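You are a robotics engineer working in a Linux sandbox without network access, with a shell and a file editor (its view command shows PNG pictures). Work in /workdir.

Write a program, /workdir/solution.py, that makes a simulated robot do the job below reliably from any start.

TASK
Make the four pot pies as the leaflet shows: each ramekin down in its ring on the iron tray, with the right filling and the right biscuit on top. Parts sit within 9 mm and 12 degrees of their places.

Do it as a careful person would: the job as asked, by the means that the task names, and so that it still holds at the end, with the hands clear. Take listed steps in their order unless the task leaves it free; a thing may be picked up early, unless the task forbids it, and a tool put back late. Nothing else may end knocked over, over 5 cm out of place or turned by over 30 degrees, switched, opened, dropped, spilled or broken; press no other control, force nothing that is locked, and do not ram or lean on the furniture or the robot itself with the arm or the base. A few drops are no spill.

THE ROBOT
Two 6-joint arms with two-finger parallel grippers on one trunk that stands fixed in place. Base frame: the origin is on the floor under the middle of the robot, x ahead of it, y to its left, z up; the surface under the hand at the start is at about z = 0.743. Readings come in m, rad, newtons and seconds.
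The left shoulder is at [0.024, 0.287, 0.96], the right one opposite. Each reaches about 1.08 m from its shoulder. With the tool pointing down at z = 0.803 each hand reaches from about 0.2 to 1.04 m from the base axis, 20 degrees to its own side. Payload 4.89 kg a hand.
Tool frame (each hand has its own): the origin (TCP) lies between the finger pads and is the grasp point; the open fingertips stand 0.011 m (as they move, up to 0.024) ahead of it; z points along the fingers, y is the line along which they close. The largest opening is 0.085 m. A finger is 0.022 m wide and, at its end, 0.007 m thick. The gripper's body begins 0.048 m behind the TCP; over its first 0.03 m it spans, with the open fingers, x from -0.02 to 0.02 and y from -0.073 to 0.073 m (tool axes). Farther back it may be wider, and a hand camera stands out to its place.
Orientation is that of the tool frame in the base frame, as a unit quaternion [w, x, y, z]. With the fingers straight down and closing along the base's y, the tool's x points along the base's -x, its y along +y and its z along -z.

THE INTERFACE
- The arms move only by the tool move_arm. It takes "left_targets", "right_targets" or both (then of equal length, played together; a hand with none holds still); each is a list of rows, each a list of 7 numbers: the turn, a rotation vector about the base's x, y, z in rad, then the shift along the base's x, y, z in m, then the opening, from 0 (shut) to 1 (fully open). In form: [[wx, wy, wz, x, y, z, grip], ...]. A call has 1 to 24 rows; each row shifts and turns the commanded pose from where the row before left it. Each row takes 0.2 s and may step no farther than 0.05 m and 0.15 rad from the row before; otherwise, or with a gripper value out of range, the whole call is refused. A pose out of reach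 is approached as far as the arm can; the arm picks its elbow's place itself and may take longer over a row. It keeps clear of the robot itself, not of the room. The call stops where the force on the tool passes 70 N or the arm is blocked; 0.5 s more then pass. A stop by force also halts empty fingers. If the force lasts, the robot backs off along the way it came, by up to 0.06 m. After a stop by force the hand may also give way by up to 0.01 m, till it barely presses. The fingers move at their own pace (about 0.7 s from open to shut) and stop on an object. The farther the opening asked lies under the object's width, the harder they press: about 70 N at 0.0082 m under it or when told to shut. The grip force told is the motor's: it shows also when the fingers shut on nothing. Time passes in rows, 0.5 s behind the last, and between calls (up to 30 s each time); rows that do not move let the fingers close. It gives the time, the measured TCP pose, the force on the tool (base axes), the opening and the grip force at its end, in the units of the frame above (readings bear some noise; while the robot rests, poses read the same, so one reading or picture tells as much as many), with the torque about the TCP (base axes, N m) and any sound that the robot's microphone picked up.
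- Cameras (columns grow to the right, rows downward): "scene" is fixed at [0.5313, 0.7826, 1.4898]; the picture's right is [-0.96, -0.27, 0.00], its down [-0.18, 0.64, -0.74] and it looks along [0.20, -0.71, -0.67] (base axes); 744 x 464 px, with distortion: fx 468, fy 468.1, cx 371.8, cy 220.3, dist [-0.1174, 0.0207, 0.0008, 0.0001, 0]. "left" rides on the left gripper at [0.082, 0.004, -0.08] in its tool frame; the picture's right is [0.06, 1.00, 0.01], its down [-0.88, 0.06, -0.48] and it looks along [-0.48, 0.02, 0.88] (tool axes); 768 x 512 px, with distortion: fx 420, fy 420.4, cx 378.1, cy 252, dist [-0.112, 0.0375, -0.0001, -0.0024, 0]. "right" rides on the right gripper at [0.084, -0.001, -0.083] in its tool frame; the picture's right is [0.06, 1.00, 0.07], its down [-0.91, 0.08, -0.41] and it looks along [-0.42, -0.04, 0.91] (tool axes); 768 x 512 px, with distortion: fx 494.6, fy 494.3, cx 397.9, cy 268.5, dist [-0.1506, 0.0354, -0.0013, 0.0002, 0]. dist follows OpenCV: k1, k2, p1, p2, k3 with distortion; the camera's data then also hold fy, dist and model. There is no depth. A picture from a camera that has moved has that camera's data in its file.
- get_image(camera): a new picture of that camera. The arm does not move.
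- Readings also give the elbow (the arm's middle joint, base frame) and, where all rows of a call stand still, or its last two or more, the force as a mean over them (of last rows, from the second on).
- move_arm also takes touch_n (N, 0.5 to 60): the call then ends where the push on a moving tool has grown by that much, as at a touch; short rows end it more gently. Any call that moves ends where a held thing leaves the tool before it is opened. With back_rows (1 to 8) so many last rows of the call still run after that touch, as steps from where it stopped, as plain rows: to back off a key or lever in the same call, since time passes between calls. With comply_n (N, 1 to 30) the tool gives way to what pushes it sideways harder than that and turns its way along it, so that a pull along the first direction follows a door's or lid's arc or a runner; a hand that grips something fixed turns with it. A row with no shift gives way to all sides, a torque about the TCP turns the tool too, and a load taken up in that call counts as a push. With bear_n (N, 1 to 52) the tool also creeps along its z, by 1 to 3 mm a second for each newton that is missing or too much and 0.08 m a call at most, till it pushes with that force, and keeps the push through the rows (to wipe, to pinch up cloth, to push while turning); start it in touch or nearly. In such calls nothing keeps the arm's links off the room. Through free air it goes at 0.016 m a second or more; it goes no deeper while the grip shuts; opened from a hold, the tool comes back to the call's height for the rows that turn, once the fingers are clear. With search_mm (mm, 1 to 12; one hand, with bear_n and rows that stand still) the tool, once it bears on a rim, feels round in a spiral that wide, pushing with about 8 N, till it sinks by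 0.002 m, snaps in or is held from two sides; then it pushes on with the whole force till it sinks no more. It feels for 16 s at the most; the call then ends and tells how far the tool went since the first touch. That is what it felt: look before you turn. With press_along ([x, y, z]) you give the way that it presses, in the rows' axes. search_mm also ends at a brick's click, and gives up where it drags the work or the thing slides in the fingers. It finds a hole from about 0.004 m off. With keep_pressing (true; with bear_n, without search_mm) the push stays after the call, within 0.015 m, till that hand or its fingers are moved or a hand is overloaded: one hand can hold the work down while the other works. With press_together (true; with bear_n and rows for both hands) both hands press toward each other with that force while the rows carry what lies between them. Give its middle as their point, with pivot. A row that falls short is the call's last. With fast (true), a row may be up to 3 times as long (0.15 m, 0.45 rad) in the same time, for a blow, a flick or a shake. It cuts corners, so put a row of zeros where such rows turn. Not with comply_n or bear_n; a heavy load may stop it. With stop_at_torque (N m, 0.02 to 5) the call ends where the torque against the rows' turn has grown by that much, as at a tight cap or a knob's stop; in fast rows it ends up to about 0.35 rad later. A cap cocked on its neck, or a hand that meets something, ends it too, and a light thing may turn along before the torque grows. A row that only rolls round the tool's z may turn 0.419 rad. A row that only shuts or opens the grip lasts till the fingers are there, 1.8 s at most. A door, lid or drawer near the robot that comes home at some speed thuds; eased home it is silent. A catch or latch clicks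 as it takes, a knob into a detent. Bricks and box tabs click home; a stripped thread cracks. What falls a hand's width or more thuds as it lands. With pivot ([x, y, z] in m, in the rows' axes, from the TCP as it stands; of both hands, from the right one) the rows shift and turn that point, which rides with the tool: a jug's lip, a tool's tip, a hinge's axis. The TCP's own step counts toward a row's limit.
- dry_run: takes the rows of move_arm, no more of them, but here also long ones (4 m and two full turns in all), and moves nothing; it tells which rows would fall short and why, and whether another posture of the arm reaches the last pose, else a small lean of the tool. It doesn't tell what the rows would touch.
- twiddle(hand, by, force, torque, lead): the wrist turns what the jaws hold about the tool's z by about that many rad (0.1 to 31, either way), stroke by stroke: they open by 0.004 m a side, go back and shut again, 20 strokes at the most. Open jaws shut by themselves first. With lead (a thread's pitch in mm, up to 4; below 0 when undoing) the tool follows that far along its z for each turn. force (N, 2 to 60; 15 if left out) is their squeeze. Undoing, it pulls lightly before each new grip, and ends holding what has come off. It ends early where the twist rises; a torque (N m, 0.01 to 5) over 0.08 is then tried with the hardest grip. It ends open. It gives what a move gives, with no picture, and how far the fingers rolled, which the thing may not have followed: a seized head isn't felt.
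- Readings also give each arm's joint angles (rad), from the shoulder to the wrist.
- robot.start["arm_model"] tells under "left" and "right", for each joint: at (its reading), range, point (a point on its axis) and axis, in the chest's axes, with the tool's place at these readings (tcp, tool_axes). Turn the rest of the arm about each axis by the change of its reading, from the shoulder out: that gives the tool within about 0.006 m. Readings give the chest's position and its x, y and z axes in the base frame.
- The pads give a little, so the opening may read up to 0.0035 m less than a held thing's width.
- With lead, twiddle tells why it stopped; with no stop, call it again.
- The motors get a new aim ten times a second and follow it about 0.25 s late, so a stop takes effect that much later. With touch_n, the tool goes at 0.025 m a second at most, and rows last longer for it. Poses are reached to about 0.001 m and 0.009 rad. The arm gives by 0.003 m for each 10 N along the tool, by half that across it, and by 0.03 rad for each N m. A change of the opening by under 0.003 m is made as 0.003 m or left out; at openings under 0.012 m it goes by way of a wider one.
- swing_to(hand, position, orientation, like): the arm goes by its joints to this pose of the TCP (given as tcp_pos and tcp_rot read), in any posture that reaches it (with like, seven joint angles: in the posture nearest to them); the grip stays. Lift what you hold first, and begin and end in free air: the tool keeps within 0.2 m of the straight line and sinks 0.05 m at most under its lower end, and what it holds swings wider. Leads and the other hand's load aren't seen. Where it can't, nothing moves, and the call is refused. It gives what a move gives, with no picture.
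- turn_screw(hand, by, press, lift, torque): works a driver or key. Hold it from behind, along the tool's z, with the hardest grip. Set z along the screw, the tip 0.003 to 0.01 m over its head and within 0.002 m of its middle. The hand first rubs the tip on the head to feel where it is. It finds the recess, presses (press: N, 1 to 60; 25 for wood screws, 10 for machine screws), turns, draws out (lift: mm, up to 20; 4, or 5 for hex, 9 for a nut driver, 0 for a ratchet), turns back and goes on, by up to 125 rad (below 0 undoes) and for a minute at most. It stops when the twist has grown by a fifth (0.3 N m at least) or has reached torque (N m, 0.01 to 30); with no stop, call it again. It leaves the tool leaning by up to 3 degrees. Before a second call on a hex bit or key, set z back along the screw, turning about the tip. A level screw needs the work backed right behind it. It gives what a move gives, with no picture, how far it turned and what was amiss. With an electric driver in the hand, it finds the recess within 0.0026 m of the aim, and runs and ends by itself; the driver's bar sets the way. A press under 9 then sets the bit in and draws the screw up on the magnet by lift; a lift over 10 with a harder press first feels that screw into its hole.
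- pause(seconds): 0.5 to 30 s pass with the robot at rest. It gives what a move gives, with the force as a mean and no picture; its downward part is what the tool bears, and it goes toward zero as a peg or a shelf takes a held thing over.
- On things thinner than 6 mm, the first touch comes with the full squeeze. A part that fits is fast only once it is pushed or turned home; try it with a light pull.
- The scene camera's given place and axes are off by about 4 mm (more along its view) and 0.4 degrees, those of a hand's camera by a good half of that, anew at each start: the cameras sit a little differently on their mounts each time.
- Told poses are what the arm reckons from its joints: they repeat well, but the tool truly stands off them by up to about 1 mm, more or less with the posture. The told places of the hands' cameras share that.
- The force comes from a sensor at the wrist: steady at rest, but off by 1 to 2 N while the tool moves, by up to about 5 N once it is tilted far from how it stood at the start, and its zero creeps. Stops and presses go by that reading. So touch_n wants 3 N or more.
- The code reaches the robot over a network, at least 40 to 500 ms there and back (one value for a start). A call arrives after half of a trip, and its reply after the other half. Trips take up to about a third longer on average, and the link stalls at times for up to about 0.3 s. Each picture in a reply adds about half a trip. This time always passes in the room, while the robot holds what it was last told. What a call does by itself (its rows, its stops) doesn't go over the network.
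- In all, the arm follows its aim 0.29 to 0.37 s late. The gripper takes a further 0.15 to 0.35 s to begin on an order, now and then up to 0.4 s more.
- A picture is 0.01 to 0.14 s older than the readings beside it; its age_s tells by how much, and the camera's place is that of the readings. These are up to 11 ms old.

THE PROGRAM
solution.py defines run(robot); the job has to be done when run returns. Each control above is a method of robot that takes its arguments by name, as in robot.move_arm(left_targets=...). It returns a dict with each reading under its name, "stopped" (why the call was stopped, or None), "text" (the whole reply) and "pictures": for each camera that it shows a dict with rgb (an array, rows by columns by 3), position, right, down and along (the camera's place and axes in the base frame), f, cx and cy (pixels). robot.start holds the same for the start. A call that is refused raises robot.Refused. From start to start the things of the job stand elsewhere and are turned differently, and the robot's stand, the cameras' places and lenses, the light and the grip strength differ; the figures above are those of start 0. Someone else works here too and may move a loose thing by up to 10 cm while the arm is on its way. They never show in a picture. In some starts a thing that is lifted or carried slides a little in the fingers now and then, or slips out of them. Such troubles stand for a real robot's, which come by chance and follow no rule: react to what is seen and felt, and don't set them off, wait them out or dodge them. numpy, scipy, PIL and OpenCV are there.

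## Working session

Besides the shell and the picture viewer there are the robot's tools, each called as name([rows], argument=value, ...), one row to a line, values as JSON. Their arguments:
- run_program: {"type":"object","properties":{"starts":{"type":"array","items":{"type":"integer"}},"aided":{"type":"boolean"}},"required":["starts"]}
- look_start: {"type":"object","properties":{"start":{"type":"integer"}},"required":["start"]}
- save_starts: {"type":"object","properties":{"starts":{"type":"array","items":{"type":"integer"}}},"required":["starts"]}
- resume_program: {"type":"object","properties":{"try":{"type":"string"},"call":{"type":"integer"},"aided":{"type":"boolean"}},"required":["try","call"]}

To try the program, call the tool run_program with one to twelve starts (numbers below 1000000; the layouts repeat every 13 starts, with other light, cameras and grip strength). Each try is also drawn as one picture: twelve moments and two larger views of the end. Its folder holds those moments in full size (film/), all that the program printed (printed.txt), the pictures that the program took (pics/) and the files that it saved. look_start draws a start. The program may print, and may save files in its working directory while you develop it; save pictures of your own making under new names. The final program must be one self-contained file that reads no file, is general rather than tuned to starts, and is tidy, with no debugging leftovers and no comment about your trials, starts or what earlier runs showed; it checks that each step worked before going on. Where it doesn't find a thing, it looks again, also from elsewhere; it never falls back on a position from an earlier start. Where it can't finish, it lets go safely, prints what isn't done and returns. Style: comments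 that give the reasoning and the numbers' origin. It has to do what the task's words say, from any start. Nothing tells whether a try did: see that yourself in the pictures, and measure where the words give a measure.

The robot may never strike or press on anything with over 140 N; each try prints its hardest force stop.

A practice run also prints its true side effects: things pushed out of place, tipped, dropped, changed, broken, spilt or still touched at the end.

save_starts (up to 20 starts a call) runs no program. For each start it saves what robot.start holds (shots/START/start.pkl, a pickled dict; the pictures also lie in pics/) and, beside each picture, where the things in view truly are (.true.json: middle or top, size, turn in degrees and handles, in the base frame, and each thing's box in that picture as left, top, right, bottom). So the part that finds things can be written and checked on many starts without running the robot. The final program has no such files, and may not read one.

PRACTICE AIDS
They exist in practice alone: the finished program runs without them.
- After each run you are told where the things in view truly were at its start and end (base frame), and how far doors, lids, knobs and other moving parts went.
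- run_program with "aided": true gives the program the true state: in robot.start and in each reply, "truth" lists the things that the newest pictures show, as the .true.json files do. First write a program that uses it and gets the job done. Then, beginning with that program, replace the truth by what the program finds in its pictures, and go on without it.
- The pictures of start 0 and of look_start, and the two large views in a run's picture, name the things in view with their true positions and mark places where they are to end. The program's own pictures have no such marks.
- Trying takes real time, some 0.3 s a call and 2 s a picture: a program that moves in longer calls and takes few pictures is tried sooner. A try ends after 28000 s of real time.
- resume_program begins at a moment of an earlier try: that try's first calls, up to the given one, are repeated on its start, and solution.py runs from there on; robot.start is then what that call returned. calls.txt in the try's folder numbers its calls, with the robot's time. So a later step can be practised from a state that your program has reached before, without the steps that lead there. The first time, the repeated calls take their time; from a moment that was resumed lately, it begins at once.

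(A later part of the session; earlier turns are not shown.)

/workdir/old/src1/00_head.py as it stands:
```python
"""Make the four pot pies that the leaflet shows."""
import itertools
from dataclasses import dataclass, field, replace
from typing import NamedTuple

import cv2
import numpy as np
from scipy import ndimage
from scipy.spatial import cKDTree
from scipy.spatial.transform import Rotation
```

```bash
cd /workdir && cat build.sh && wc -l src/* && cat src/00_head.py src/10_camera.py
```

```text
#!/bin/sh
cd /workdir; cat src/*.py > dev/sol.py; [ "$1" = go ] && cp dev/sol.py solution.py; true
   19 src/00_head.py
  255 src/10_camera.py
  153 src/20_kit.py
  166 src/22_find.py
   58 src/24_tall.py
   91 src/26_leaflet.py
  111 src/30_arm.py
  853 total
"""Make the four pot pies that the leaflet shows.

The hand cameras first survey the table for the tray, the parts, the leaflet and whatever
stands in the way. The leaflet tells which part goes into which ring. The parts are then put in
one by one, in the order of its steps. Each is looked at again before it is gripped, measured
in the fingers before it is put down, and checked in its place afterwards. A part that has moved,
has slipped out or sits badly is looked for and fetched again.

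Units are metres, radians and newtons; places are in the base frame unless said otherwise.
"""
import itertools
from dataclasses import dataclass, replace
from typing import NamedTuple

import cv2
import numpy as np
from scipy import ndimage
from scipy.spatial import Delaunay, cKDTree
from scipy.spatial.transform import Rotation


# ---------------------------------------------------------------- geometry

UP = np.array([0.0, 0.0, 1.0])


def wrap(angle, period=2 * np.pi):
    """The angle nearest to zero that differs from this one by whole periods."""
    return (angle + period / 2) % period - period / 2


def heading(angle):
    return np.array([np.cos(angle), np.sin(angle), 0.0])


def apart(a, b):
    """Distance between two places as seen from above."""
    return float(np.hypot(a[0] - b[0], a[1] - b[1]))


def placement(position=(0, 0, 0), turn=(0, 0, 0)):
    """A frame, as a 4 x 4 matrix, from a position and a rotation vector."""
    frame = np.eye(4)
    frame[:3, :3], frame[:3, 3] = cv2.Rodrigues(np.array(turn, float))[0], position
    return frame


def moved(points, frame):
    """Points given in a frame, as seen from outside it. Pairs lie in its x-y plane."""
    points = np.asarray(points)
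    return points @ frame[:3, :points.shape[-1]].T + frame[:3, 3]


def arc(centre, radius, start=0.0, end=2 * np.pi):
    angles = np.linspace(start, end, 49)
    return np.c_[centre[0] + radius * np.cos(angles), centre[1] + radius * np.sin(angles)]


def circle(radius):
    return arc((0, 0), radius)


def at_height(points, z):
    return np.c_[points, np.full(len(points), z)]


def ground_grid(area, z, cell):
    """Points that fill a rectangle, given by two corners, at one height."""
    x, y = np.meshgrid(*[np.arange(low, high, cell) for low, high in np.transpose(area)], indexing="ij")
    return np.stack([x, y, np.full_like(x, z)], -1)


def trace(corners, count):
    """An edge model of a polyline: evenly spaced points, each paired with one just beyond it."""
    run = np.r_[0, np.cumsum(np.linalg.norm(np.diff(corners, axis=0), axis=1))]
    stations = (np.arange(count)[:, None] + [0.5, 0.6]) * run[-1] / count
    return np.stack([np.interp(stations, run, column) for column in np.transpose(corners)], -1)


# ---------------------------------------------------------------- the gripper's shape

MAX_OPENING = 0.085
PAD_HALF_WIDTH = 0.011
PAD_THICKNESS = 0.007


def tip_ahead(opening):
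    """How far the fingertips stand ahead of the TCP.

    The fingers swing on 57 mm links, so they advance on a circle as they shut,
    from about 11 mm to 24 mm as the robot's data say.
    """
    sideways = 0.0376 - (MAX_OPENING - opening) / 2
    return np.sqrt(0.05715 ** 2 - sideways ** 2) - 0.0326


def finger_boxes(opening):
    """Points (tool frame) that outline boxes round each finger's pad, back and knuckle."""
    inner, tip = opening / 2, tip_ahead(opening)
    # Half the width, the extent outwards from the pad's face, the extent back from the tip.
    boxes = [(PAD_HALF_WIDTH, (0.0, PAD_THICKNESS), (0.0, 0.038)),
             (0.009, (0.0, 0.015), (0.005, 0.04)),
             (0.02, (-0.002, 0.034), (0.037, 0.056)),
             (0.02, (-0.016, 0.034), (0.052, 0.07))]
    return np.array([[(x, side * (inner + y), tip - z) for x in (-half, 0, half) for y in outwards for z in back]
                     for side in (-1, 1) for half, outwards, back in boxes])


def pad_edges(opening):
    """The straight edges of both pads that the hand camera sees against the background.

    Measured in hand camera pictures: the rubber stands 0.55 mm inside the told opening, a pad
    is 6.4 mm thick, and the outline crosses its rounded corner 2.8 mm short of the tip.
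    """
    far, near, tip = -0.0101, 0.0116, tip_ahead(opening) + 0.00035
    corner_x, corner_z = 0.0112, tip - 0.0028
    edges = []
    for side in (-1, 1):
        inner = side * (opening / 2 - 0.00055)
        outer = inner + side * 0.0064
        edges += [trace([[0.006, inner, tip], [-0.006, inner, tip]], 8),
                  trace([[far, inner, tip - 0.005], [far, inner, tip - 0.028]], 14),
                  trace([[near, outer, tip - 0.004], [near, outer, tip - 0.007]], 3),
                  trace([[corner_x, inner + side * 0.001, corner_z],
                         [corner_x, outer - side * 0.001, corner_z]], 8)]
    return np.concatenate(edges)


# ---------------------------------------------------------------- pictures

class View:
    """A hand camera's picture, with the camera's place and lens."""

    def __init__(self, picture, side, tool, opening):
        self.side, self.tool = side, tool
        self.position = np.array(picture["position"], float)
        self.axes = np.array([picture["right"], picture["down"], picture["along"]], float)
        self.focal = np.array([picture["f"], picture.get("fy", picture["f"])])
        self.centre = np.array([picture["cx"], picture["cy"]])
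        self.distortion = np.array(picture.get("dist", np.zeros(5)), float)
        # In logarithms an edge is as strong in shadow as in light, whatever the colour cast.
        # The 12 grey levels keep the grain in black areas from counting.
        self.log = np.log(cv2.GaussianBlur(np.asarray(picture["rgb"], np.float32), (0, 0), 0.9) + 12)
        self.grey = self.log.mean(2)
        self.clear = np.zeros(self.grey.shape, np.uint8)
        self.clear[3:-3, 3:-3] = 1
        if opening is not None:
            for box in finger_boxes(opening):
                self.hide(moved(box, tool))

    def displacement(self, mount):
        """What a mount's error, a shift and a turn about the TCP in tool axes, does to the camera."""
        return self.tool @ placement(mount[:3], mount[3:]) @ np.linalg.inv(self.tool)

    def correct(self, mount):
        frame = self.displacement(mount)
        self.position, self.axes = moved(self.position, frame), self.axes @ frame[:3, :3].T

    def as_if_corrected(self, points, mount):
        """Moving the points the other way looks the same as moving the camera."""
        return moved(points, np.linalg.inv(self.displacement(mount)))

    def hide(self, points):
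        """Stop trusting the pixels that a convex body covers."""
        hull = cv2.convexHull(self.project(points).round().astype(np.int32))
        cv2.fillConvexPoly(self.clear, hull, 0)
        cv2.polylines(self.clear, [hull], True, 0, 7)

    def project(self, points):
        local = (np.asarray(points) - self.position) @ self.axes.T
        flat = local[..., :2] / np.maximum(local[..., 2:], 1e-3)
        x, y = np.moveaxis(np.clip(flat, -10, 10), -1, 0)
        k1, k2, p1, p2, k3 = self.distortion
        r2 = np.minimum(x * x + y * y, 2.2)  # the lens formula holds only out to the corners
        gain = 1 + r2 * (k1 + r2 * (k2 + r2 * k3))
        bent = np.stack([x * gain + 2 * p1 * x * y + p2 * (r2 + 2 * x * x),
                         y * gain + p1 * (r2 + 2 * y * y) + 2 * p2 * x * y], -1)
        return bent * self.focal + self.centre

    def sees(self, points):
        return sample(self.clear, self.project(points), cv2.INTER_NEAREST) > 0

    def colours(self, points):
        """Log colours at those of the points that are in view."""
        return sample(self.log, self.project(points))[self.sees(points)]


def sample(image, pixels, method=cv2.INTER_LINEAR):
    """The image's values at a list or a grid of pixels; zero outside the image."""
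    grid = pixels.astype(np.float32).reshape(len(pixels), -1, 2)
    pieces = np.array_split(grid, len(grid) // 30000 + 1)  # OpenCV counts rows in 16 bits
    values = np.concatenate([cv2.remap(image, piece, None, method) for piece in pieces])
    return values.reshape(pixels.shape[:-1] + image.shape[2:])


def nearest_edges(view, edges, span):
    """Look up to span metres to either side of each model edge for an edge in the picture.

    Gives the pixels found, the normals along which they were sought, which model edges
    are in view, and which of these found an edge.
    """
    pixels, beyond = np.moveaxis(view.project(edges), 1, 0)
    along = (beyond - pixels) / (np.linalg.norm(beyond - pixels, axis=1, keepdims=True) + 1e-12)
    normals = along[:, ::-1] * [1, -1]
    distance = np.median(np.linalg.norm(edges[:, 0] - view.position, axis=1))
    reach = max(2, int(round(span * view.focal[0] / distance)))
    steps = np.arange(-reach - 2, reach + 3)
    lines = pixels[:, None] + steps[:, None] * normals[:, None]
    # Back from logarithms here, which would shift a blurred edge towards its dark side.
    profile = np.exp(sum(sample(view.log, lines + k * along[:, None]) for k in (-1.5, 0, 1.5)) / 3)
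    profile /= profile.mean(1, keepdims=True)
    slope = np.linalg.norm(profile[:, 2:] - profile[:, :-2], axis=2)
    before, here, after = slope[:, :-2], slope[:, 1:-1], slope[:, 2:]
    clear = sample(view.clear, lines, cv2.INTER_NEAREST)[:, 2:-2] > 0
    # Grain and wood figure give slopes up to about 0.025. The root lets a faint edge
    # close by win over a strong one farther off.
    peak = (here >= before) & (here > after) & (here > 0.03) & clear
    merit = peak * np.sqrt(here) * np.exp(-(steps[2:-2] / reach) ** 2)
    best = (np.arange(len(edges)), merit.argmax(1))
    bend = np.minimum(before[best] - 2 * here[best] + after[best], -1e-6)
    offset = steps[2:-2][best[1]] + np.clip((before[best] - after[best]) / (2 * bend), -1, 1)
    in_view = clear[:, reach]
    return pixels + offset[:, None] * normals, normals, in_view, in_view & peak[best]


def fit_edges(views, model, doubt, span):
    """Find the parameters for which the model's edges, one set for each view, lie on edges in the pictures.

    doubt is how far each parameter may plausibly be from zero, span how far off the edges may
    be at first. Gives the parameters and the share of the edges in view that bears them out.
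    """
    doubt = np.array(doubt, float)
    change = np.zeros(len(doubt))  # in units of doubt

    def misses(trial):
        return np.concatenate([((view.project(edges[:, 0]) - pixels) * normals).sum(1)[found]
                               for view, edges, (pixels, normals, _, found)
                               in zip(views, model(trial * doubt), matches)])

    for width in np.geomspace(span, 0.001, 6 if span > 0.003 else 4):
        matches = [nearest_edges(view, edges, width) for view, edges in zip(views, model(change * doubt))]
        miss = misses(change)
        if len(miss) < 15:
            return 0 * doubt, 0.0
        slopes = np.stack([misses(change + 0.01 * axis) - miss for axis in np.eye(len(doubt))], 1) / 0.01
        for _ in range(4):
            # Cauchy weights: edges that belong to something else lose their say.
            weights = 1 / (1 + (miss / max(0.8, 1.5 * np.median(np.abs(miss)))) ** 2)
            step = np.linalg.solve((slopes.T * weights) @ slopes + np.eye(len(doubt)),
                                   -(slopes.T * weights) @ miss - change)
            change, miss = change + step, miss + slopes @ step
    return change * doubt, (np.abs(miss) < 1.5).sum() / sum(match[2].sum() for match in matches)


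def calibrate_mount(pictures, side, tool, opening):
    """A hand camera's error on its mount, from where it sees its own finger pads; None if it doesn't.

    The pictures share one opening; tool is the hand's frame for the first of them. Their
    per-pixel upper quartile keeps the dark fingers sharp and blurs the rest to a bright ground.
    """
    blend = np.percentile([picture["rgb"] for picture in pictures], 75, axis=0)
    view = View({**pictures[0], "rgb": blend}, side, tool, None)
    pads = moved(pad_edges(opening), tool)

    def fit(guess):
        change, support = fit_edges([view], lambda change: [view.as_if_corrected(pads, guess + change)],
                                    [0.004] * 3 + [0.006] * 3, 0.004)
        return guess + change, support

    # The robot's data allow about 2.5 mm and 0.25 degrees. That is enough to mistake one
    # edge of a pad for another, hence several first guesses.
    guesses = [np.array([x, y, 0, 0, 0, 0]) for x, y in itertools.product((0, -0.004, 0.004), repeat=2)]
    mount, support = max(map(fit, guesses), key=lambda result: result[1])
    return mount if support > 0.7 else None
```

```bash
cd /workdir && cat src/20_kit.py src/22_find.py
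```

```text
# ---------------------------------------------------------------- the kit

# Sizes are those of the kit with 74 mm ramekins, measured in hand camera pictures.
# A kit is larger or smaller as a whole; its scale is taken from the tray.

class Grip(NamedTuple):
    """A way to hold a part, in the part's own axes."""
    line: float  # heading of the line along which the fingers close
    middle: tuple  # between the pads
    width: float
    cant: float = 0.0  # lean of the gripped faces


@dataclass(eq=False)
class Shape:
    """What all things of one sort have in common. A part's origin is the middle of its top."""
    edges: np.ndarray
    radius: float = 0.0
    height: float = 0.0
    grips: tuple = ()
    period: float = None  # the turn after which it looks the same again; None if it is round


def top_edges(*outlines):
    """An edge model from level outlines, each with its depth under the top."""
    return np.concatenate([trace(at_height(outline, -depth), 70) for outline, depth in outlines])


def heart_outline():
    """Two lobes and a point along -y, about the middle of the smallest circle round it."""
    right = np.r_[[[0.0, -0.0285]], arc((0.012, 0.0073), 0.0141, -0.705, 2.59)]
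    return np.r_[right, right[-2::-1] * [-1, 1]]


def star_outline():
    """Five rounded points, one of them along +y."""
    notch = 0.0163 * heading(0.3 * np.pi)[:2]
    point = np.r_[[notch], arc((0.0, 0.0225), 0.004, 0.5, np.pi - 0.5)]
    return np.concatenate([moved(point, placement(turn=0.4 * np.pi * k * UP))[:, :2] for k in range(5)] + [[notch]])


def tray_edges():
    """The outline of the plate, halfway up its side, and of the two handle bars."""
    corner = 0.0306
    plate = np.concatenate([arc((TRAY_HALF - corner) * signs, corner, k * np.pi / 2, (k + 1) * np.pi / 2)
                            for k, signs in enumerate([(1, 1), (-1, 1), (-1, -1), (1, -1)])])
    bars = [trace([[x, -0.025, 0.0205], [x, 0.025, 0.0205]], 6) for x in (-0.1452, -0.1382, 0.1382, 0.1452)]
    return np.concatenate([trace(at_height(np.r_[plate, plate[:1]], 0.0018), 140)] + bars)


# A ramekin is nearly as wide as the open hand, so it is held by its wall, which tapers by 4 degrees.
RAMEKIN = Shape(top_edges((circle(0.0369), 0.0006), (circle(0.0338), 0.0006)), 0.0371, 0.0413,
                (Grip(0, (0.0348, 0), 0.003, 0.07),))
FILLING = Shape(top_edges((circle(0.02725), 0.0013)), 0.0275, 0.0273, (Grip(0, (0, 0), 0.055),))
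ROUND = Shape(top_edges((circle(0.0249), 0), (circle(0.0267), 0.0037)), 0.0268, 0.0186, (Grip(0, (0, 0), 0.0533),))
# Each of these grips has one pad on a straight side or on two points, so the biscuit can't swivel.
HEART = Shape(top_edges((heart_outline(), 0)), 0.0285, 0.0186,
              (Grip(-0.705, (-0.005, 0.0014), 0.0473), Grip(0.705, (0.005, 0.0014), 0.0473),
               Grip(np.pi / 2, (0, -0.0036), 0.0505)), 2 * np.pi)
STAR = Shape(top_edges((star_outline(), 0)), 0.028, 0.0186, (Grip(np.pi / 2, (0, 0.003), 0.049),), 0.4 * np.pi)
SHAPES = {"white ramekin": RAMEKIN, "red ramekin": RAMEKIN, "blue ramekin": RAMEKIN,
          "gravy filling": FILLING, "vegetable filling": FILLING,
          "round biscuit": ROUND, "heart biscuit": HEART, "star biscuit": STAR}

RAMEKIN_FLOOR = 0.005
TRAY_FLOOR = 0.005
BOARD_THICKNESS = 0.008
# The tray's origin is the middle of its underside, and its x runs through the handles. The rings
# are listed as the leaflet shows them from above: back left, back right, front left, front right.
TRAY_HALF = np.array([0.11235, 0.10465])
TRAY = Shape(tray_edges(), period=np.pi)
RINGS = np.array([[x, y, TRAY_FLOOR] for y in (0.0496, -0.0496) for x in (-0.0523, 0.0523)])

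WELL_SEEN = 0.7  # share of an outline; true ones reach 0.8 to 1, chance ones about 0.6


@dataclass(eq=False)
class Thing:
    """A part, the tray or the leaflet, at a place."""
    shape: Shape
    scale: float
    frame: np.ndarray
    name: str = None
    support: float = 0.0  # share of its outline that the pictures bear out

    @property
    def position(self):
        return self.frame[:3, 3]

    @property
    def yaw(self):
        return np.arctan2(self.frame[1, 0] - self.frame[0, 1], self.frame[0, 0] + self.frame[1, 1])

    @property
    def slant(self):
        return np.arccos(min(1.0, self.frame[2, 2]))

    @property
    def radius(self):
        return self.shape.radius * self.scale

    @property
    def height(self):
        return self.shape.height * self.scale

    def at(self, points):
        return moved(np.asarray(points) * self.scale, self.frame)

    def edges(self):
        return self.at(self.shape.edges)

    def hull(self):
        """Points round its top and its foot."""
        top = self.shape.edges[::2, 0]
        return self.at(np.r_[top, at_height(top[:, :2], -self.shape.height)])

    def disc(self, inner, outer):
        """Points spread over its top, between two shares of its radius."""
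        return self.at(np.concatenate([arc((0, 0), share * self.shape.radius, share, share + 2 * np.pi)
                                       for share in np.linspace(inner, outer, 12)]))

    def turned(self, angle):
        return replace(self, frame=self.frame @ placement(turn=angle * UP))

    def facing(self, yaw):
        """The same thing with its axes named so that its yaw comes nearest to this one."""
        period = self.shape.period
        return self.turned(round((yaw - self.yaw) / period) * period if period else yaw - self.yaw)

    def nudged(self, change):
        """Shifted, turned (both in its own axes) and grown by seven small numbers."""
        return replace(self, frame=self.frame @ placement(change[:3], change[3:6]), scale=self.scale * (1 + change[6]))

    def fitted(self, views, span, rise=0.003, lean=0.05, growth=0.0):
        """Moved by up to about span, so that its outline lies on the pictures' edges.

        The other numbers say how far off its height, its slant and its size may be.
        """
        doubt = [2 * span, 2 * span, rise, lean, lean, 0.2 if self.shape.period else 0.0, growth]
        change, support = fit_edges(views, lambda change: [self.nudged(change).edges()] * len(views), doubt, span)
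        return replace(self.nudged(change), support=support)

    def seen_by(self, views):
        """The views that show more than half of its outline, nearest first."""
        return sorted((view for view in views if view.sees(self.edges()[:, 0]).mean() > 0.55),
                      key=lambda view: apart(view.position, self.position))


def best_seen(things):
    """The thing whose outline fits best; None if none fits well."""
    return max((thing for thing in things if thing.support > WELL_SEEN), key=lambda thing: thing.support, default=None)


# ---------------------------------------------------------------- finding the kit

# The table in front of the robot, as far as the arms can work on it or touch things on it.
WORK_AREA = np.array([[0.5, -0.8], [1.25, 0.8]])
ROUGH_TABLE_Z = 0.743  # from the robot's data, good to a centimetre or so
CELL = 0.00125  # of the top views: about one pixel of a picture taken from survey height


def top_views(views, grid, grey=False):
    """Each picture as it looks on a level grid: the block of cells that it reaches, its log
    colours there, and which of those cells are in view."""
    coarse = 8  # projecting every eighth point and interpolating is as exact and much faster
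    rows, columns = (np.arange(0, n, coarse) + (coarse - 1) / 2 for n in grid.shape[:2])
    points = (grid[0, 0] + rows[:, None, None] * (grid[1, 0] - grid[0, 0])
              + columns[:, None] * (grid[0, 1] - grid[0, 0]))
    between_points = np.s_[coarse // 2:-coarse // 2, coarse // 2:-coarse // 2]
    for view in views:
        left, top, width, height = cv2.boundingRect(view.sees(points).astype(np.uint8))
        if width:
            pixels = view.project(points[top:top + height, left:left + width]).astype(np.float32)
            block = np.s_[top * coarse:(top + height) * coarse, left * coarse:(left + width) * coarse]
            seen = np.zeros(grid[block].shape[:2], np.uint8)
            pixels = cv2.resize(pixels, None, fx=coarse, fy=coarse)[:seen.shape[0], :seen.shape[1]]
            seen[between_points] = sample(view.clear, pixels, cv2.INTER_NEAREST)[between_points]
            yield block, sample(view.grey if grey else view.log, pixels), seen


def peaks(score, floor, spacing, most):
    """Indices of the highest local maxima of a map that lie above floor."""
    tops = np.argwhere((score == ndimage.maximum_filter(score, spacing)) & (score > floor))
    return sorted(map(tuple, tops), key=lambda index: -score[index])[:most]


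def edge_field(views, grid):
    """Edge directions on a level plane, averaged over the views.

    Directions are kept as doubled angles, so that dark-to-light and light-to-dark agree, and
    strength saturates, so that a pale biscuit on pale wood counts like anything else. Edges
    that lie at another height fall on other cells in each view and average out.
    """
    total = np.zeros(grid.shape[:2] + (2,), np.float32)
    count = np.zeros(grid.shape[:2], np.float32)
    for block, image, seen in top_views(views, grid):
        gx, gy = cv2.Sobel(image, -1, 0, 1), cv2.Sobel(image, -1, 1, 0)
        xx, yy, xy = (np.einsum("ijk,ijk->ij", *pair) for pair in ((gx, gx), (gy, gy), (gx, gy)))
        grain = 4 * np.median((xx + yy)[::3, ::3]) + 0.005
        total[block] += np.dstack([xx - yy, 2 * xy]) * (seen / (xx + yy + grain))[..., None]
        count[block] += seen
    return total / np.maximum(count, 1)[..., None]


def outline_score(directions, edges):
    """For each cell, how well an outline centred there runs along the edges (at most 1)."""
    cells = np.round(edges[:, 0, :2] / CELL).astype(int)
    half = np.abs(cells).max() + 2
    dx, dy, _ = (edges[:, 1] - edges[:, 0]).T
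    across = 2 * np.arctan2(dx, -dy)
    kernel = np.zeros((2 * half + 1, 2 * half + 1, 2), np.float32)
    np.add.at(kernel, tuple(cells.T + half), np.c_[np.cos(across), np.sin(across)] / len(edges))
    kernel = cv2.GaussianBlur(kernel, (0, 0), 0.6)
    return sum(cv2.filter2D(directions[..., k], -1, kernel[..., k], borderType=cv2.BORDER_CONSTANT)
               for k in range(2))


def ramekin_colour(view, ramekin, inside):
    """Ramekins are white inside. The colour is on the rim and, in a wider band, on the outer wall."""
    wall = ramekin.at(at_height(circle(0.036), -0.015))
    sight = (view.position - wall) / np.linalg.norm(view.position - ramekin.position)
    exposed = ((wall - wall.mean(0)) / ramekin.radius * sight).sum(1) > 0.25
    glaze = view.colours(wall[exposed] if (exposed & view.sees(wall)).sum() > 5 else ramekin.disc(0.94, 0.965))
    redness = (np.median(glaze, 0) - np.median(inside, 0)) @ [1, 0, -1]
    return "red" if redness > 0.55 else "blue" if redness < -0.2 else "white"


def name_in(view, part):
    """Tell a part by its outline and colours; None if the colours fit no part of that outline.

    Colours are compared only within the picture, which cancels both the light and the camera's
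    cast. Each limit lies about halfway between what the sorts of parts measure.
    """
    points = part.disc(0.1, 0.45 if part.shape.period else 0.8)
    points = points[view.sees(points)]
    if len(points) < 200:
        return None
    face = view.colours(points)
    lightness = np.median(face[:, 0]) - np.percentile(view.log[::8, ::8, 0], 85)
    if part.shape is RAMEKIN:  # the tray's rings have much the same outline, but are black
        return f"{ramekin_colour(view, part, face)} ramekin" if lightness > -1.0 else None
    ramp = np.c_[points[:, :2] - part.position[:2], np.ones(len(points))]
    red, green, _ = (face - ramp @ np.linalg.lstsq(ramp, face, rcond=None)[0]).T  # without shadows
    pale, usual, carrot = np.percentile(red - green, [4, 50, 94])
    dark, middle, light = np.percentile(green, [10, 50, 90])
    if part.shape is FILLING:
        return ("vegetable filling" if carrot - usual > 0.24 else
                "gravy filling" if light - middle > 0.17 and usual - pale > 0.05 else None)
    plain = light - dark < 0.2 and carrot - pale < 0.08 and lightness > -0.5
    return next(name for name in SHAPES if SHAPES[name] is part.shape) if plain else None


def identified(part, views):
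    """The part under the name that most of the views give it."""
    votes = [name_in(view, part) for view in views]
    return replace(part, name=max(votes, key=votes.count))


def find_parts(views, shapes, scale, area, floors):
    """All parts of these shapes that stand in the area on one of these heights."""
    found, fields = [], {}
    for shape, floor in itertools.product(shapes, floors):
        z = floor + shape.height * scale
        grid = ground_grid(area, z, CELL)
        if z not in fields:
            fields[z] = edge_field(views, grid)
        score, yaws = np.zeros((2,) + grid.shape[:2], np.float32)
        # Steps of 8 degrees leave a point of the star at most 2 mm off.
        for yaw in np.arange(0, shape.period, np.radians(8)) if shape.period else [0.0]:
            turned = outline_score(fields[z], moved(shape.edges * scale, placement(turn=yaw * UP)))
            yaws[turned > score] = yaw
            score = np.maximum(score, turned)
        for index in peaks(score, 0.18, 15, 10):
            part = Thing(shape, scale, placement(grid[index], yaws[index] * UP))
            near = part.seen_by(views)[:8]
            if len(near) >= 2:
                found.append(identified(part.fitted(near, 0.002), near))
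    parts = []
    while best := best_seen(part for part in found if part.name):
        parts.append(best)
        found = [part for part in found if np.linalg.norm(part.position - best.position) > best.radius]
    return parts


def find_tray(views):
    """The tray is a dark patch on a lighter ground whose outline fits; None if there is none."""
    cell = 0.005
    grid = ground_grid(WORK_AREA, ROUGH_TABLE_Z, cell)
    light, count = np.zeros((2,) + grid.shape[:2])
    for block, image, seen in top_views(views, grid):
        light[block] += image.max(2) * seen
        count[block] += seen
    light /= np.maximum(count, 1)
    light[count == 0] = np.median(light[count > 0])
    darker = ndimage.gaussian_filter(light, 0.14 / cell) - ndimage.gaussian_filter(light, 0.06 / cell)
    trays = []
    for index, yaw in itertools.product(peaks(darker, 0.05, 20, 4), np.radians(np.arange(0, 180, 22.5))):
        tray = Thing(TRAY, 1.03, placement(grid[index], yaw * UP))
        near = tray.seen_by(views)
        if len(near) >= 2:
            rough = tray.fitted(near[:3], 0.035, rise=0.01, lean=0, growth=0.05)
            trays.append(rough.fitted(near[:4], 0.005, rise=0.01, lean=0, growth=0.05))
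    return best_seen(trays)


def align_views(views, tray):
    """Let the tray's outline, seen from many sides, fix what the finger pads leave open:
    each camera's turn about the TCP. Gives the tray and each side's further mount error."""
    def mounts(change):
        return {"left": np.r_[0, 0, 0, change[7:10]], "right": np.r_[0, 0, 0, change[10:]]}

    def model(change):
        return [view.as_if_corrected(tray.nudged(change).edges(), mounts(change)[view.side]) for view in near]

    near = tray.seen_by(views)
    change, _ = fit_edges(near, model, [0.01, 0.01, 0.02, 0, 0, 0.1, 0.04] + [0.005] * 6, 0.008)
    return tray.nudged(change), mounts(change)
```

```bash
cd /workdir && cat src/24_tall.py src/26_leaflet.py src/30_arm.py
```

```text
# ---------------------------------------------------------------- whatever else stands on the table

# Agreement at which a point may be, and surely is, on some thing. Rims and caps reach 0.35 to 0.75.
LIKELY, SURE = 0.17, 0.28


def agreement(views, grid):
    """How well the views agree on the edges at each point of a level grid (at most 1).

    The survey moves along y, so edges that run along y would agree at any height and are left out.
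    """
    total_x, total_y, squares, count = np.zeros((4,) + grid.shape[:2], np.float32)
    for block, image, seen in top_views(views, grid, grey=True):
        gx, gy = cv2.Sobel(image, -1, 0, 1) * seen, cv2.Sobel(image, -1, 1, 0) * seen
        # Every edge that stands out from the grain, whose slope is about 0.12, counts alike.
        strength = np.abs(gy) / np.sqrt(cv2.blur(gy ** 2, (7, 7)) + 0.12 ** 2)
        gain = strength / (cv2.magnitude(gx, gy) + 1e-6)
        total_x[block] += gain * gx
        total_y[block] += gain * gy
        squares[block] += strength ** 2
        count[block] += seen
    # The mean product over all pairs of views. Three views or fewer agree by chance too easily.
    products = (total_x ** 2 + total_y ** 2 - squares) / np.maximum(count * (count - 1), 8)
    return cv2.GaussianBlur(products, (0, 0), 3)


def solid_points(views, table_z):
    """Points on the surfaces of things, up to a tall bottle's height, and how sure each is."""
    layers = []
    for z in table_z + np.arange(0, 0.29, 0.0035):
        grid = ground_grid(WORK_AREA, z, 0.002)
        score = agreement(views, grid)[::3, ::3]
        layers.append(np.c_[grid[::3, ::3][score > LIKELY], score[score > LIKELY]])
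    points, score = np.concatenate(layers)[:, :3], np.concatenate(layers)[:, 3]
    # Chance agreements borrow edges that belong to a better point on the same line of sight.
    wins, sightings = np.zeros((2, len(points)))
    for view in views:
        seen = view.sees(points)
        cells = tuple((view.project(points[seen]) / 8).astype(int).T[::-1])
        best = np.zeros(view.clear[::8, ::8].shape)
        np.maximum.at(best, cells, score[seen])
        wins[seen] += score[seen] > 0.8 * best[cells]
        sightings += seen
    kept = wins >= np.maximum(2, sightings / 2)
    return points[kept], score[kept]


def tall_things(points, score, table_z):
    """The highest point in each 15 mm square that holds something taller than the kit's parts."""
    tall = points[:, 2] > table_z + 0.07
    points, sure = points[tall], points[tall & (score > SURE)]
    # A cap or a rim gives dozens of sure points, chance only two or three.
    sure = sure[cKDTree(sure).query_ball_point(sure, 0.025, return_length=True) >= 8]
    points = points[cKDTree(sure[:, :2]).query(points[:, :2])[0] < 0.02]
    points = points[np.argsort(-points[:, 2])]
    return points[np.unique(np.round(points[:, :2] / 0.015), axis=0, return_index=True)[1]]


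# ---------------------------------------------------------------- the leaflet

# Places on the sheet are counted in sheet widths from the middle of its lower edge,
# so its scale is its width.
SHEET_HEIGHT = 0.715
SHEET_SLOPE = np.radians(60)  # given by its stand
SHEET = Shape(trace([[-0.5, 0], [0.5, 0], [0.5, SHEET_HEIGHT], [-0.5, SHEET_HEIGHT], [-0.5, 0]], 160), period=2 * np.pi)
# Where each ring's part is drawn, in the order of RINGS: the ramekins' walls in step 2,
# the fillings in steps 3 and 4, the biscuits in the view from above.
DRAWN_RAMEKINS = [(-0.144, 0.490), (-0.068, 0.472), (-0.170, 0.442), (-0.095, 0.423)]
DRAWN_FILLINGS = [(0.095, 0.512), (0.171, 0.494), (0.309, 0.474), (0.385, 0.456)]
PLAN_SCALE = 0.779  # sheet widths per metre of the kit, in the view from above
DRAWN_BISCUITS = (0.360, 0.1515) + PLAN_SCALE * RINGS[:, :2]


def find_leaflet(views, points, table_z):
    """The sheet is the one large surface among the solid points that has its stand's slope."""
    points = points[points[:, 2] > table_z + 0.05]
    feet = points - [0, 0, table_z + 0.005]  # the stand holds the sheet 5 mm off the table
    distances = np.arange(0.3, 1.6, 0.002)

    def plane(yaw):
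        distance = feet @ (heading(yaw) - UP / np.tan(SHEET_SLOPE))
        votes = ndimage.gaussian_filter1d(np.histogram(distance, distances)[0].astype(float), 1.5)
        best = distances[votes.argmax()] + 0.001
        return votes.max(), yaw, best, np.abs(distance - best) < 0.005

    votes, yaw, distance, on_plane = max(map(plane, np.radians(np.arange(-60, 61))))
    if votes < 30:  # a sheet gives a few hundred
        return None
    right = heading(yaw - np.pi / 2)
    along = np.sort(points[on_plane] @ right)
    run = max(np.split(along, np.flatnonzero(np.diff(along) > 0.012) + 1), key=len)
    low, high = np.percentile(run, [2, 98])
    foot = distance * heading(yaw) + (low + high) / 2 * right + (table_z + 0.005) * UP
    leaflet = Thing(SHEET, high - low, placement(foot, (yaw - np.pi / 2) * UP) @ placement(turn=(SHEET_SLOPE, 0, 0)))
    near = [view for view in views if view.sees([foot + 0.05 * UP]).all()]
    return best_seen([leaflet.fitted(near, 0.012, lean=0.02, growth=0.05)]) if near else None


def printed(views, leaflet, places):
    """Log colours at places on the sheet, the paper's being zero; None if no view shows them all."""
    paper = leaflet.at(ground_grid([[-0.45, 0.05], [0.45, 0.65]], 0, 0.02)[..., :2].reshape(-1, 2))
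    points = leaflet.at(places)
    colours = [view.colours(points) - np.percentile(view.colours(paper), 70, axis=0)
               for view in views if view.sees(points).all()]
    return np.mean(colours, axis=0) if colours else None


def read_biscuit(brightness, places):
    """The biscuit and quarter turn whose outline best matches a bright figure seen from above."""
    def match(choice):
        name, turn = choice
        outline = moved(PLAN_SCALE * SHAPES[name].edges[:, 0], placement(turn=turn * UP))[:, :2].astype(np.float32)
        depth = [cv2.pointPolygonTest(outline, place, True) for place in places.tolist()]
        # The black line round the figure takes about 0.003 sheet widths off it.
        return np.corrcoef(np.clip(depth, 0.001, 0.005), brightness)[0, 1]

    return max(((name, turn) for name in SHAPES if "biscuit" in name for turn in np.arange(4) * np.pi / 2),
               key=match)


def read_leaflet(views, leaflet):
    """The leaflet's steps in order, each a list of (ring, part's name, turn on the tray).

    None if a drawing is hidden or can't be told for sure.
    """
    spot = ground_grid([[-1, -1], [1.01, 1.01]], 0, 1 / 12)[..., :2].reshape(-1, 2)
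    spot = spot[np.linalg.norm(spot, axis=1) <= 1]
    beside_arrow = np.r_[0.004 * spot - [0.015, 0], 0.004 * spot + [0.015, 0]]
    within_rim = 0.021 * spot
    walls, tops, figures = drawings = [
        [printed(views, leaflet, centre + patch) for centre in np.array(centres)]
        for centres, patch in ((DRAWN_RAMEKINS, beside_arrow), (DRAWN_FILLINGS, spot * [0.016, 0.012]),
                               (DRAWN_BISCUITS, within_rim))]
    if any(colours is None for row in drawings for colours in row):
        return None
    # Red stands about 0.55 over blue on the red ramekin, and as much under it on the blue one.
    redness = [np.median(wall @ [1, 0, -1]) for wall in walls]
    # The kit has two fillings of each kind. The vegetable ones print about 0.18 greener.
    greenness = [np.mean(top @ [-1, 2, -1]) for top in tops]
    if np.diff(np.sort(greenness))[1] < 0.06:
        return None
    ramekins = [(ring, "red ramekin" if red > 0.28 else "blue ramekin" if red < -0.22 else "white ramekin", 0.0)
                for ring, red in enumerate(redness)]
    fillings = [(ring, "vegetable filling" if green > np.median(greenness) else "gravy filling", 0.0)
                for ring, green in enumerate(greenness)]
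    biscuits = [(ring, *read_biscuit(np.exp(figure[:, 1]), within_rim)) for ring, figure in enumerate(figures)]
    return [ramekins, fillings[:2], fillings[2:], biscuits[:2], biscuits[2:]]


# ---------------------------------------------------------------- the arms

# A pose is [x, y, z, yaw, bank, tilt]. With all angles zero the fingers point down and close
# along y. Tilt turns about the closing line and swings the fingers towards the yaw's heading.
FINGERS_DOWN = np.diag([-1.0, 1.0, -1.0])

# From the arm model in the robot's data.
SHOULDER = np.array([0.06, 0.42, 0.96])
UPPER_ARM, FOREARM, WRIST_OFFSET, WRIST_LINK, HAND_LENGTH = 0.425, 0.392, 0.134, 0.1, 0.242
ROLL_LIMIT = 3.054
MAX_ROWS = 24


def pose_axes(pose):
    return rot_z(pose[3]) @ rot_vec([pose[4], 0, 0]) @ rot_vec([0, -pose[5], 0]) @ FINGERS_DOWN


def raised(pose, height):
    return np.r_[pose[:3] + height * UP, pose[3:]]


class Arm:
    """One arm with its gripper and hand camera."""

    def __init__(self, robot, side):
        self.robot, self.side = robot, side
        self.sign = 1 if side == "left" else -1
        self.shoulder = SHOULDER * [1, self.sign, 1]
        self.mount = np.zeros(6)
        self.asked_opening = MAX_OPENING
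        self.note(robot.start)

    def note(self, reply):
        w, x, y, z = reply[f"{self.side}_tcp_rot"]
        self.tool = np.array(reply[f"{self.side}_tcp_pos"]), Rotation.from_quat([x, y, z, w]).as_matrix()
        self.pose = self.pose_of(*self.tool)
        self.opening = reply[f"{self.side}_grip_width"]
        self.squeeze = reply[f"{self.side}_gripper_force"]
        self.force = np.array(reply[f"{self.side}_force"])

    def bearing(self, position, axes):
        """Heading of the upright plane in which the upper arm and the forearm work."""
        x, y, _ = position - HAND_LENGTH * axes[:, 2] - self.shoulder
        return np.arctan2(y, x) + self.sign * np.arcsin(min(1.0, WRIST_OFFSET / np.hypot(x, y)))

    def pose_of(self, position, axes):
        """The yaw is counted from the arm's bearing, so going evenly from one pose to
        another never takes the last joint through its stop."""
        yaw, bank, tilt = Rotation.from_matrix(axes @ FINGERS_DOWN).as_euler("ZXY") * [1, 1, -1]
        bearing = self.bearing(position, axes)
        return np.r_[position, bearing + wrap(yaw - bearing), bank, tilt]

    def posture(self, pose):
        """The joints from elbow to wrist, the reach to spare, and the last joint's angle."""
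        axes = pose_axes(pose)
        ahead = heading(self.bearing(pose[:3], axes))
        across = np.array([-ahead[1], ahead[0], 0.0])
        link = np.cross(axes[:, 2], across)
        link /= np.linalg.norm(link)
        wrist = pose[:3] - HAND_LENGTH * axes[:, 2]
        knee = wrist - WRIST_LINK * link
        span = knee + self.sign * WRIST_OFFSET * across - self.shoulder
        length = np.linalg.norm(span)
        fold = (UPPER_ARM ** 2 + length ** 2 - FOREARM ** 2) / (2 * UPPER_ARM * length)
        rise = np.arcsin(span[2] / length) + np.arccos(min(1.0, fold))
        elbow = self.shoulder + UPPER_ARM * (np.cos(rise) * ahead + np.sin(rise) * UP)
        roll = np.arctan2(-axes[:, 1] @ link, -axes[:, 0] @ link)
        return np.array([elbow, self.shoulder + span, knee, wrist]), UPPER_ARM + FOREARM - length, roll

    def within_reach(self, pose, spare=0.012):
        """The pose, drawn in towards the shoulder as far as it has to be."""
        pose = np.array(pose, float)
        for _ in range(4):
            lack = max(0.0, spare - self.posture(pose)[1])
            pose[:3] -= lack * heading(self.bearing(pose[:3], pose_axes(pose)))
        return pose

    def play(self, rows, **options):
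        """Run rows of [turn, shift]; gives the reason for a stop, or None."""
        rows = [[*map(float, row), self.asked_opening / MAX_OPENING] for row in rows]
        for first in range(0, len(rows), MAX_ROWS):
            reply = self.robot.move_arm(**{f"{self.side}_targets": rows[first:first + MAX_ROWS]}, **options)
            self.note(reply)
            if reply["stopped"]:
                return reply["stopped"]
        return None

    def follow(self, poses, step=0.04, **options):
        """Go through the poses at step metres a row; gives the reason for a stop, or None."""
        corners = np.vstack([self.pose, poses])
        legs = np.diff(corners, axis=0)
        # A row may turn by 0.15 rad; summing the three angles errs on the safe side.
        effort = np.maximum(np.linalg.norm(legs[:, :3], axis=1) / step, np.abs(legs[:, 3:]).sum(1) / 0.145)
        run = np.r_[0, np.cumsum(effort + 1e-9)]
        stations = np.linspace(0, run[-1], int(run[-1]) + 2)
        path = np.stack([np.interp(stations, run, column) for column in corners.T], 1)
        rows = [np.r_[Rotation.from_matrix(pose_axes(b) @ pose_axes(a).T).as_rotvec(), b[:3] - a[:3]]
                for a, b in zip(path, path[1:])]
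        return self.play(rows + [np.zeros(6)], **options)  # the still row lets the arm catch up

    def set_opening(self, opening):
        self.asked_opening = float(np.clip(opening, 0, MAX_OPENING))
        self.play(np.zeros((2, 6)))

    def picture(self):
        return self.robot.get_image(camera=self.side)["pictures"][self.side]

    def look(self):
        return View(self.picture(), self.tool, self.opening, self.mount)
```

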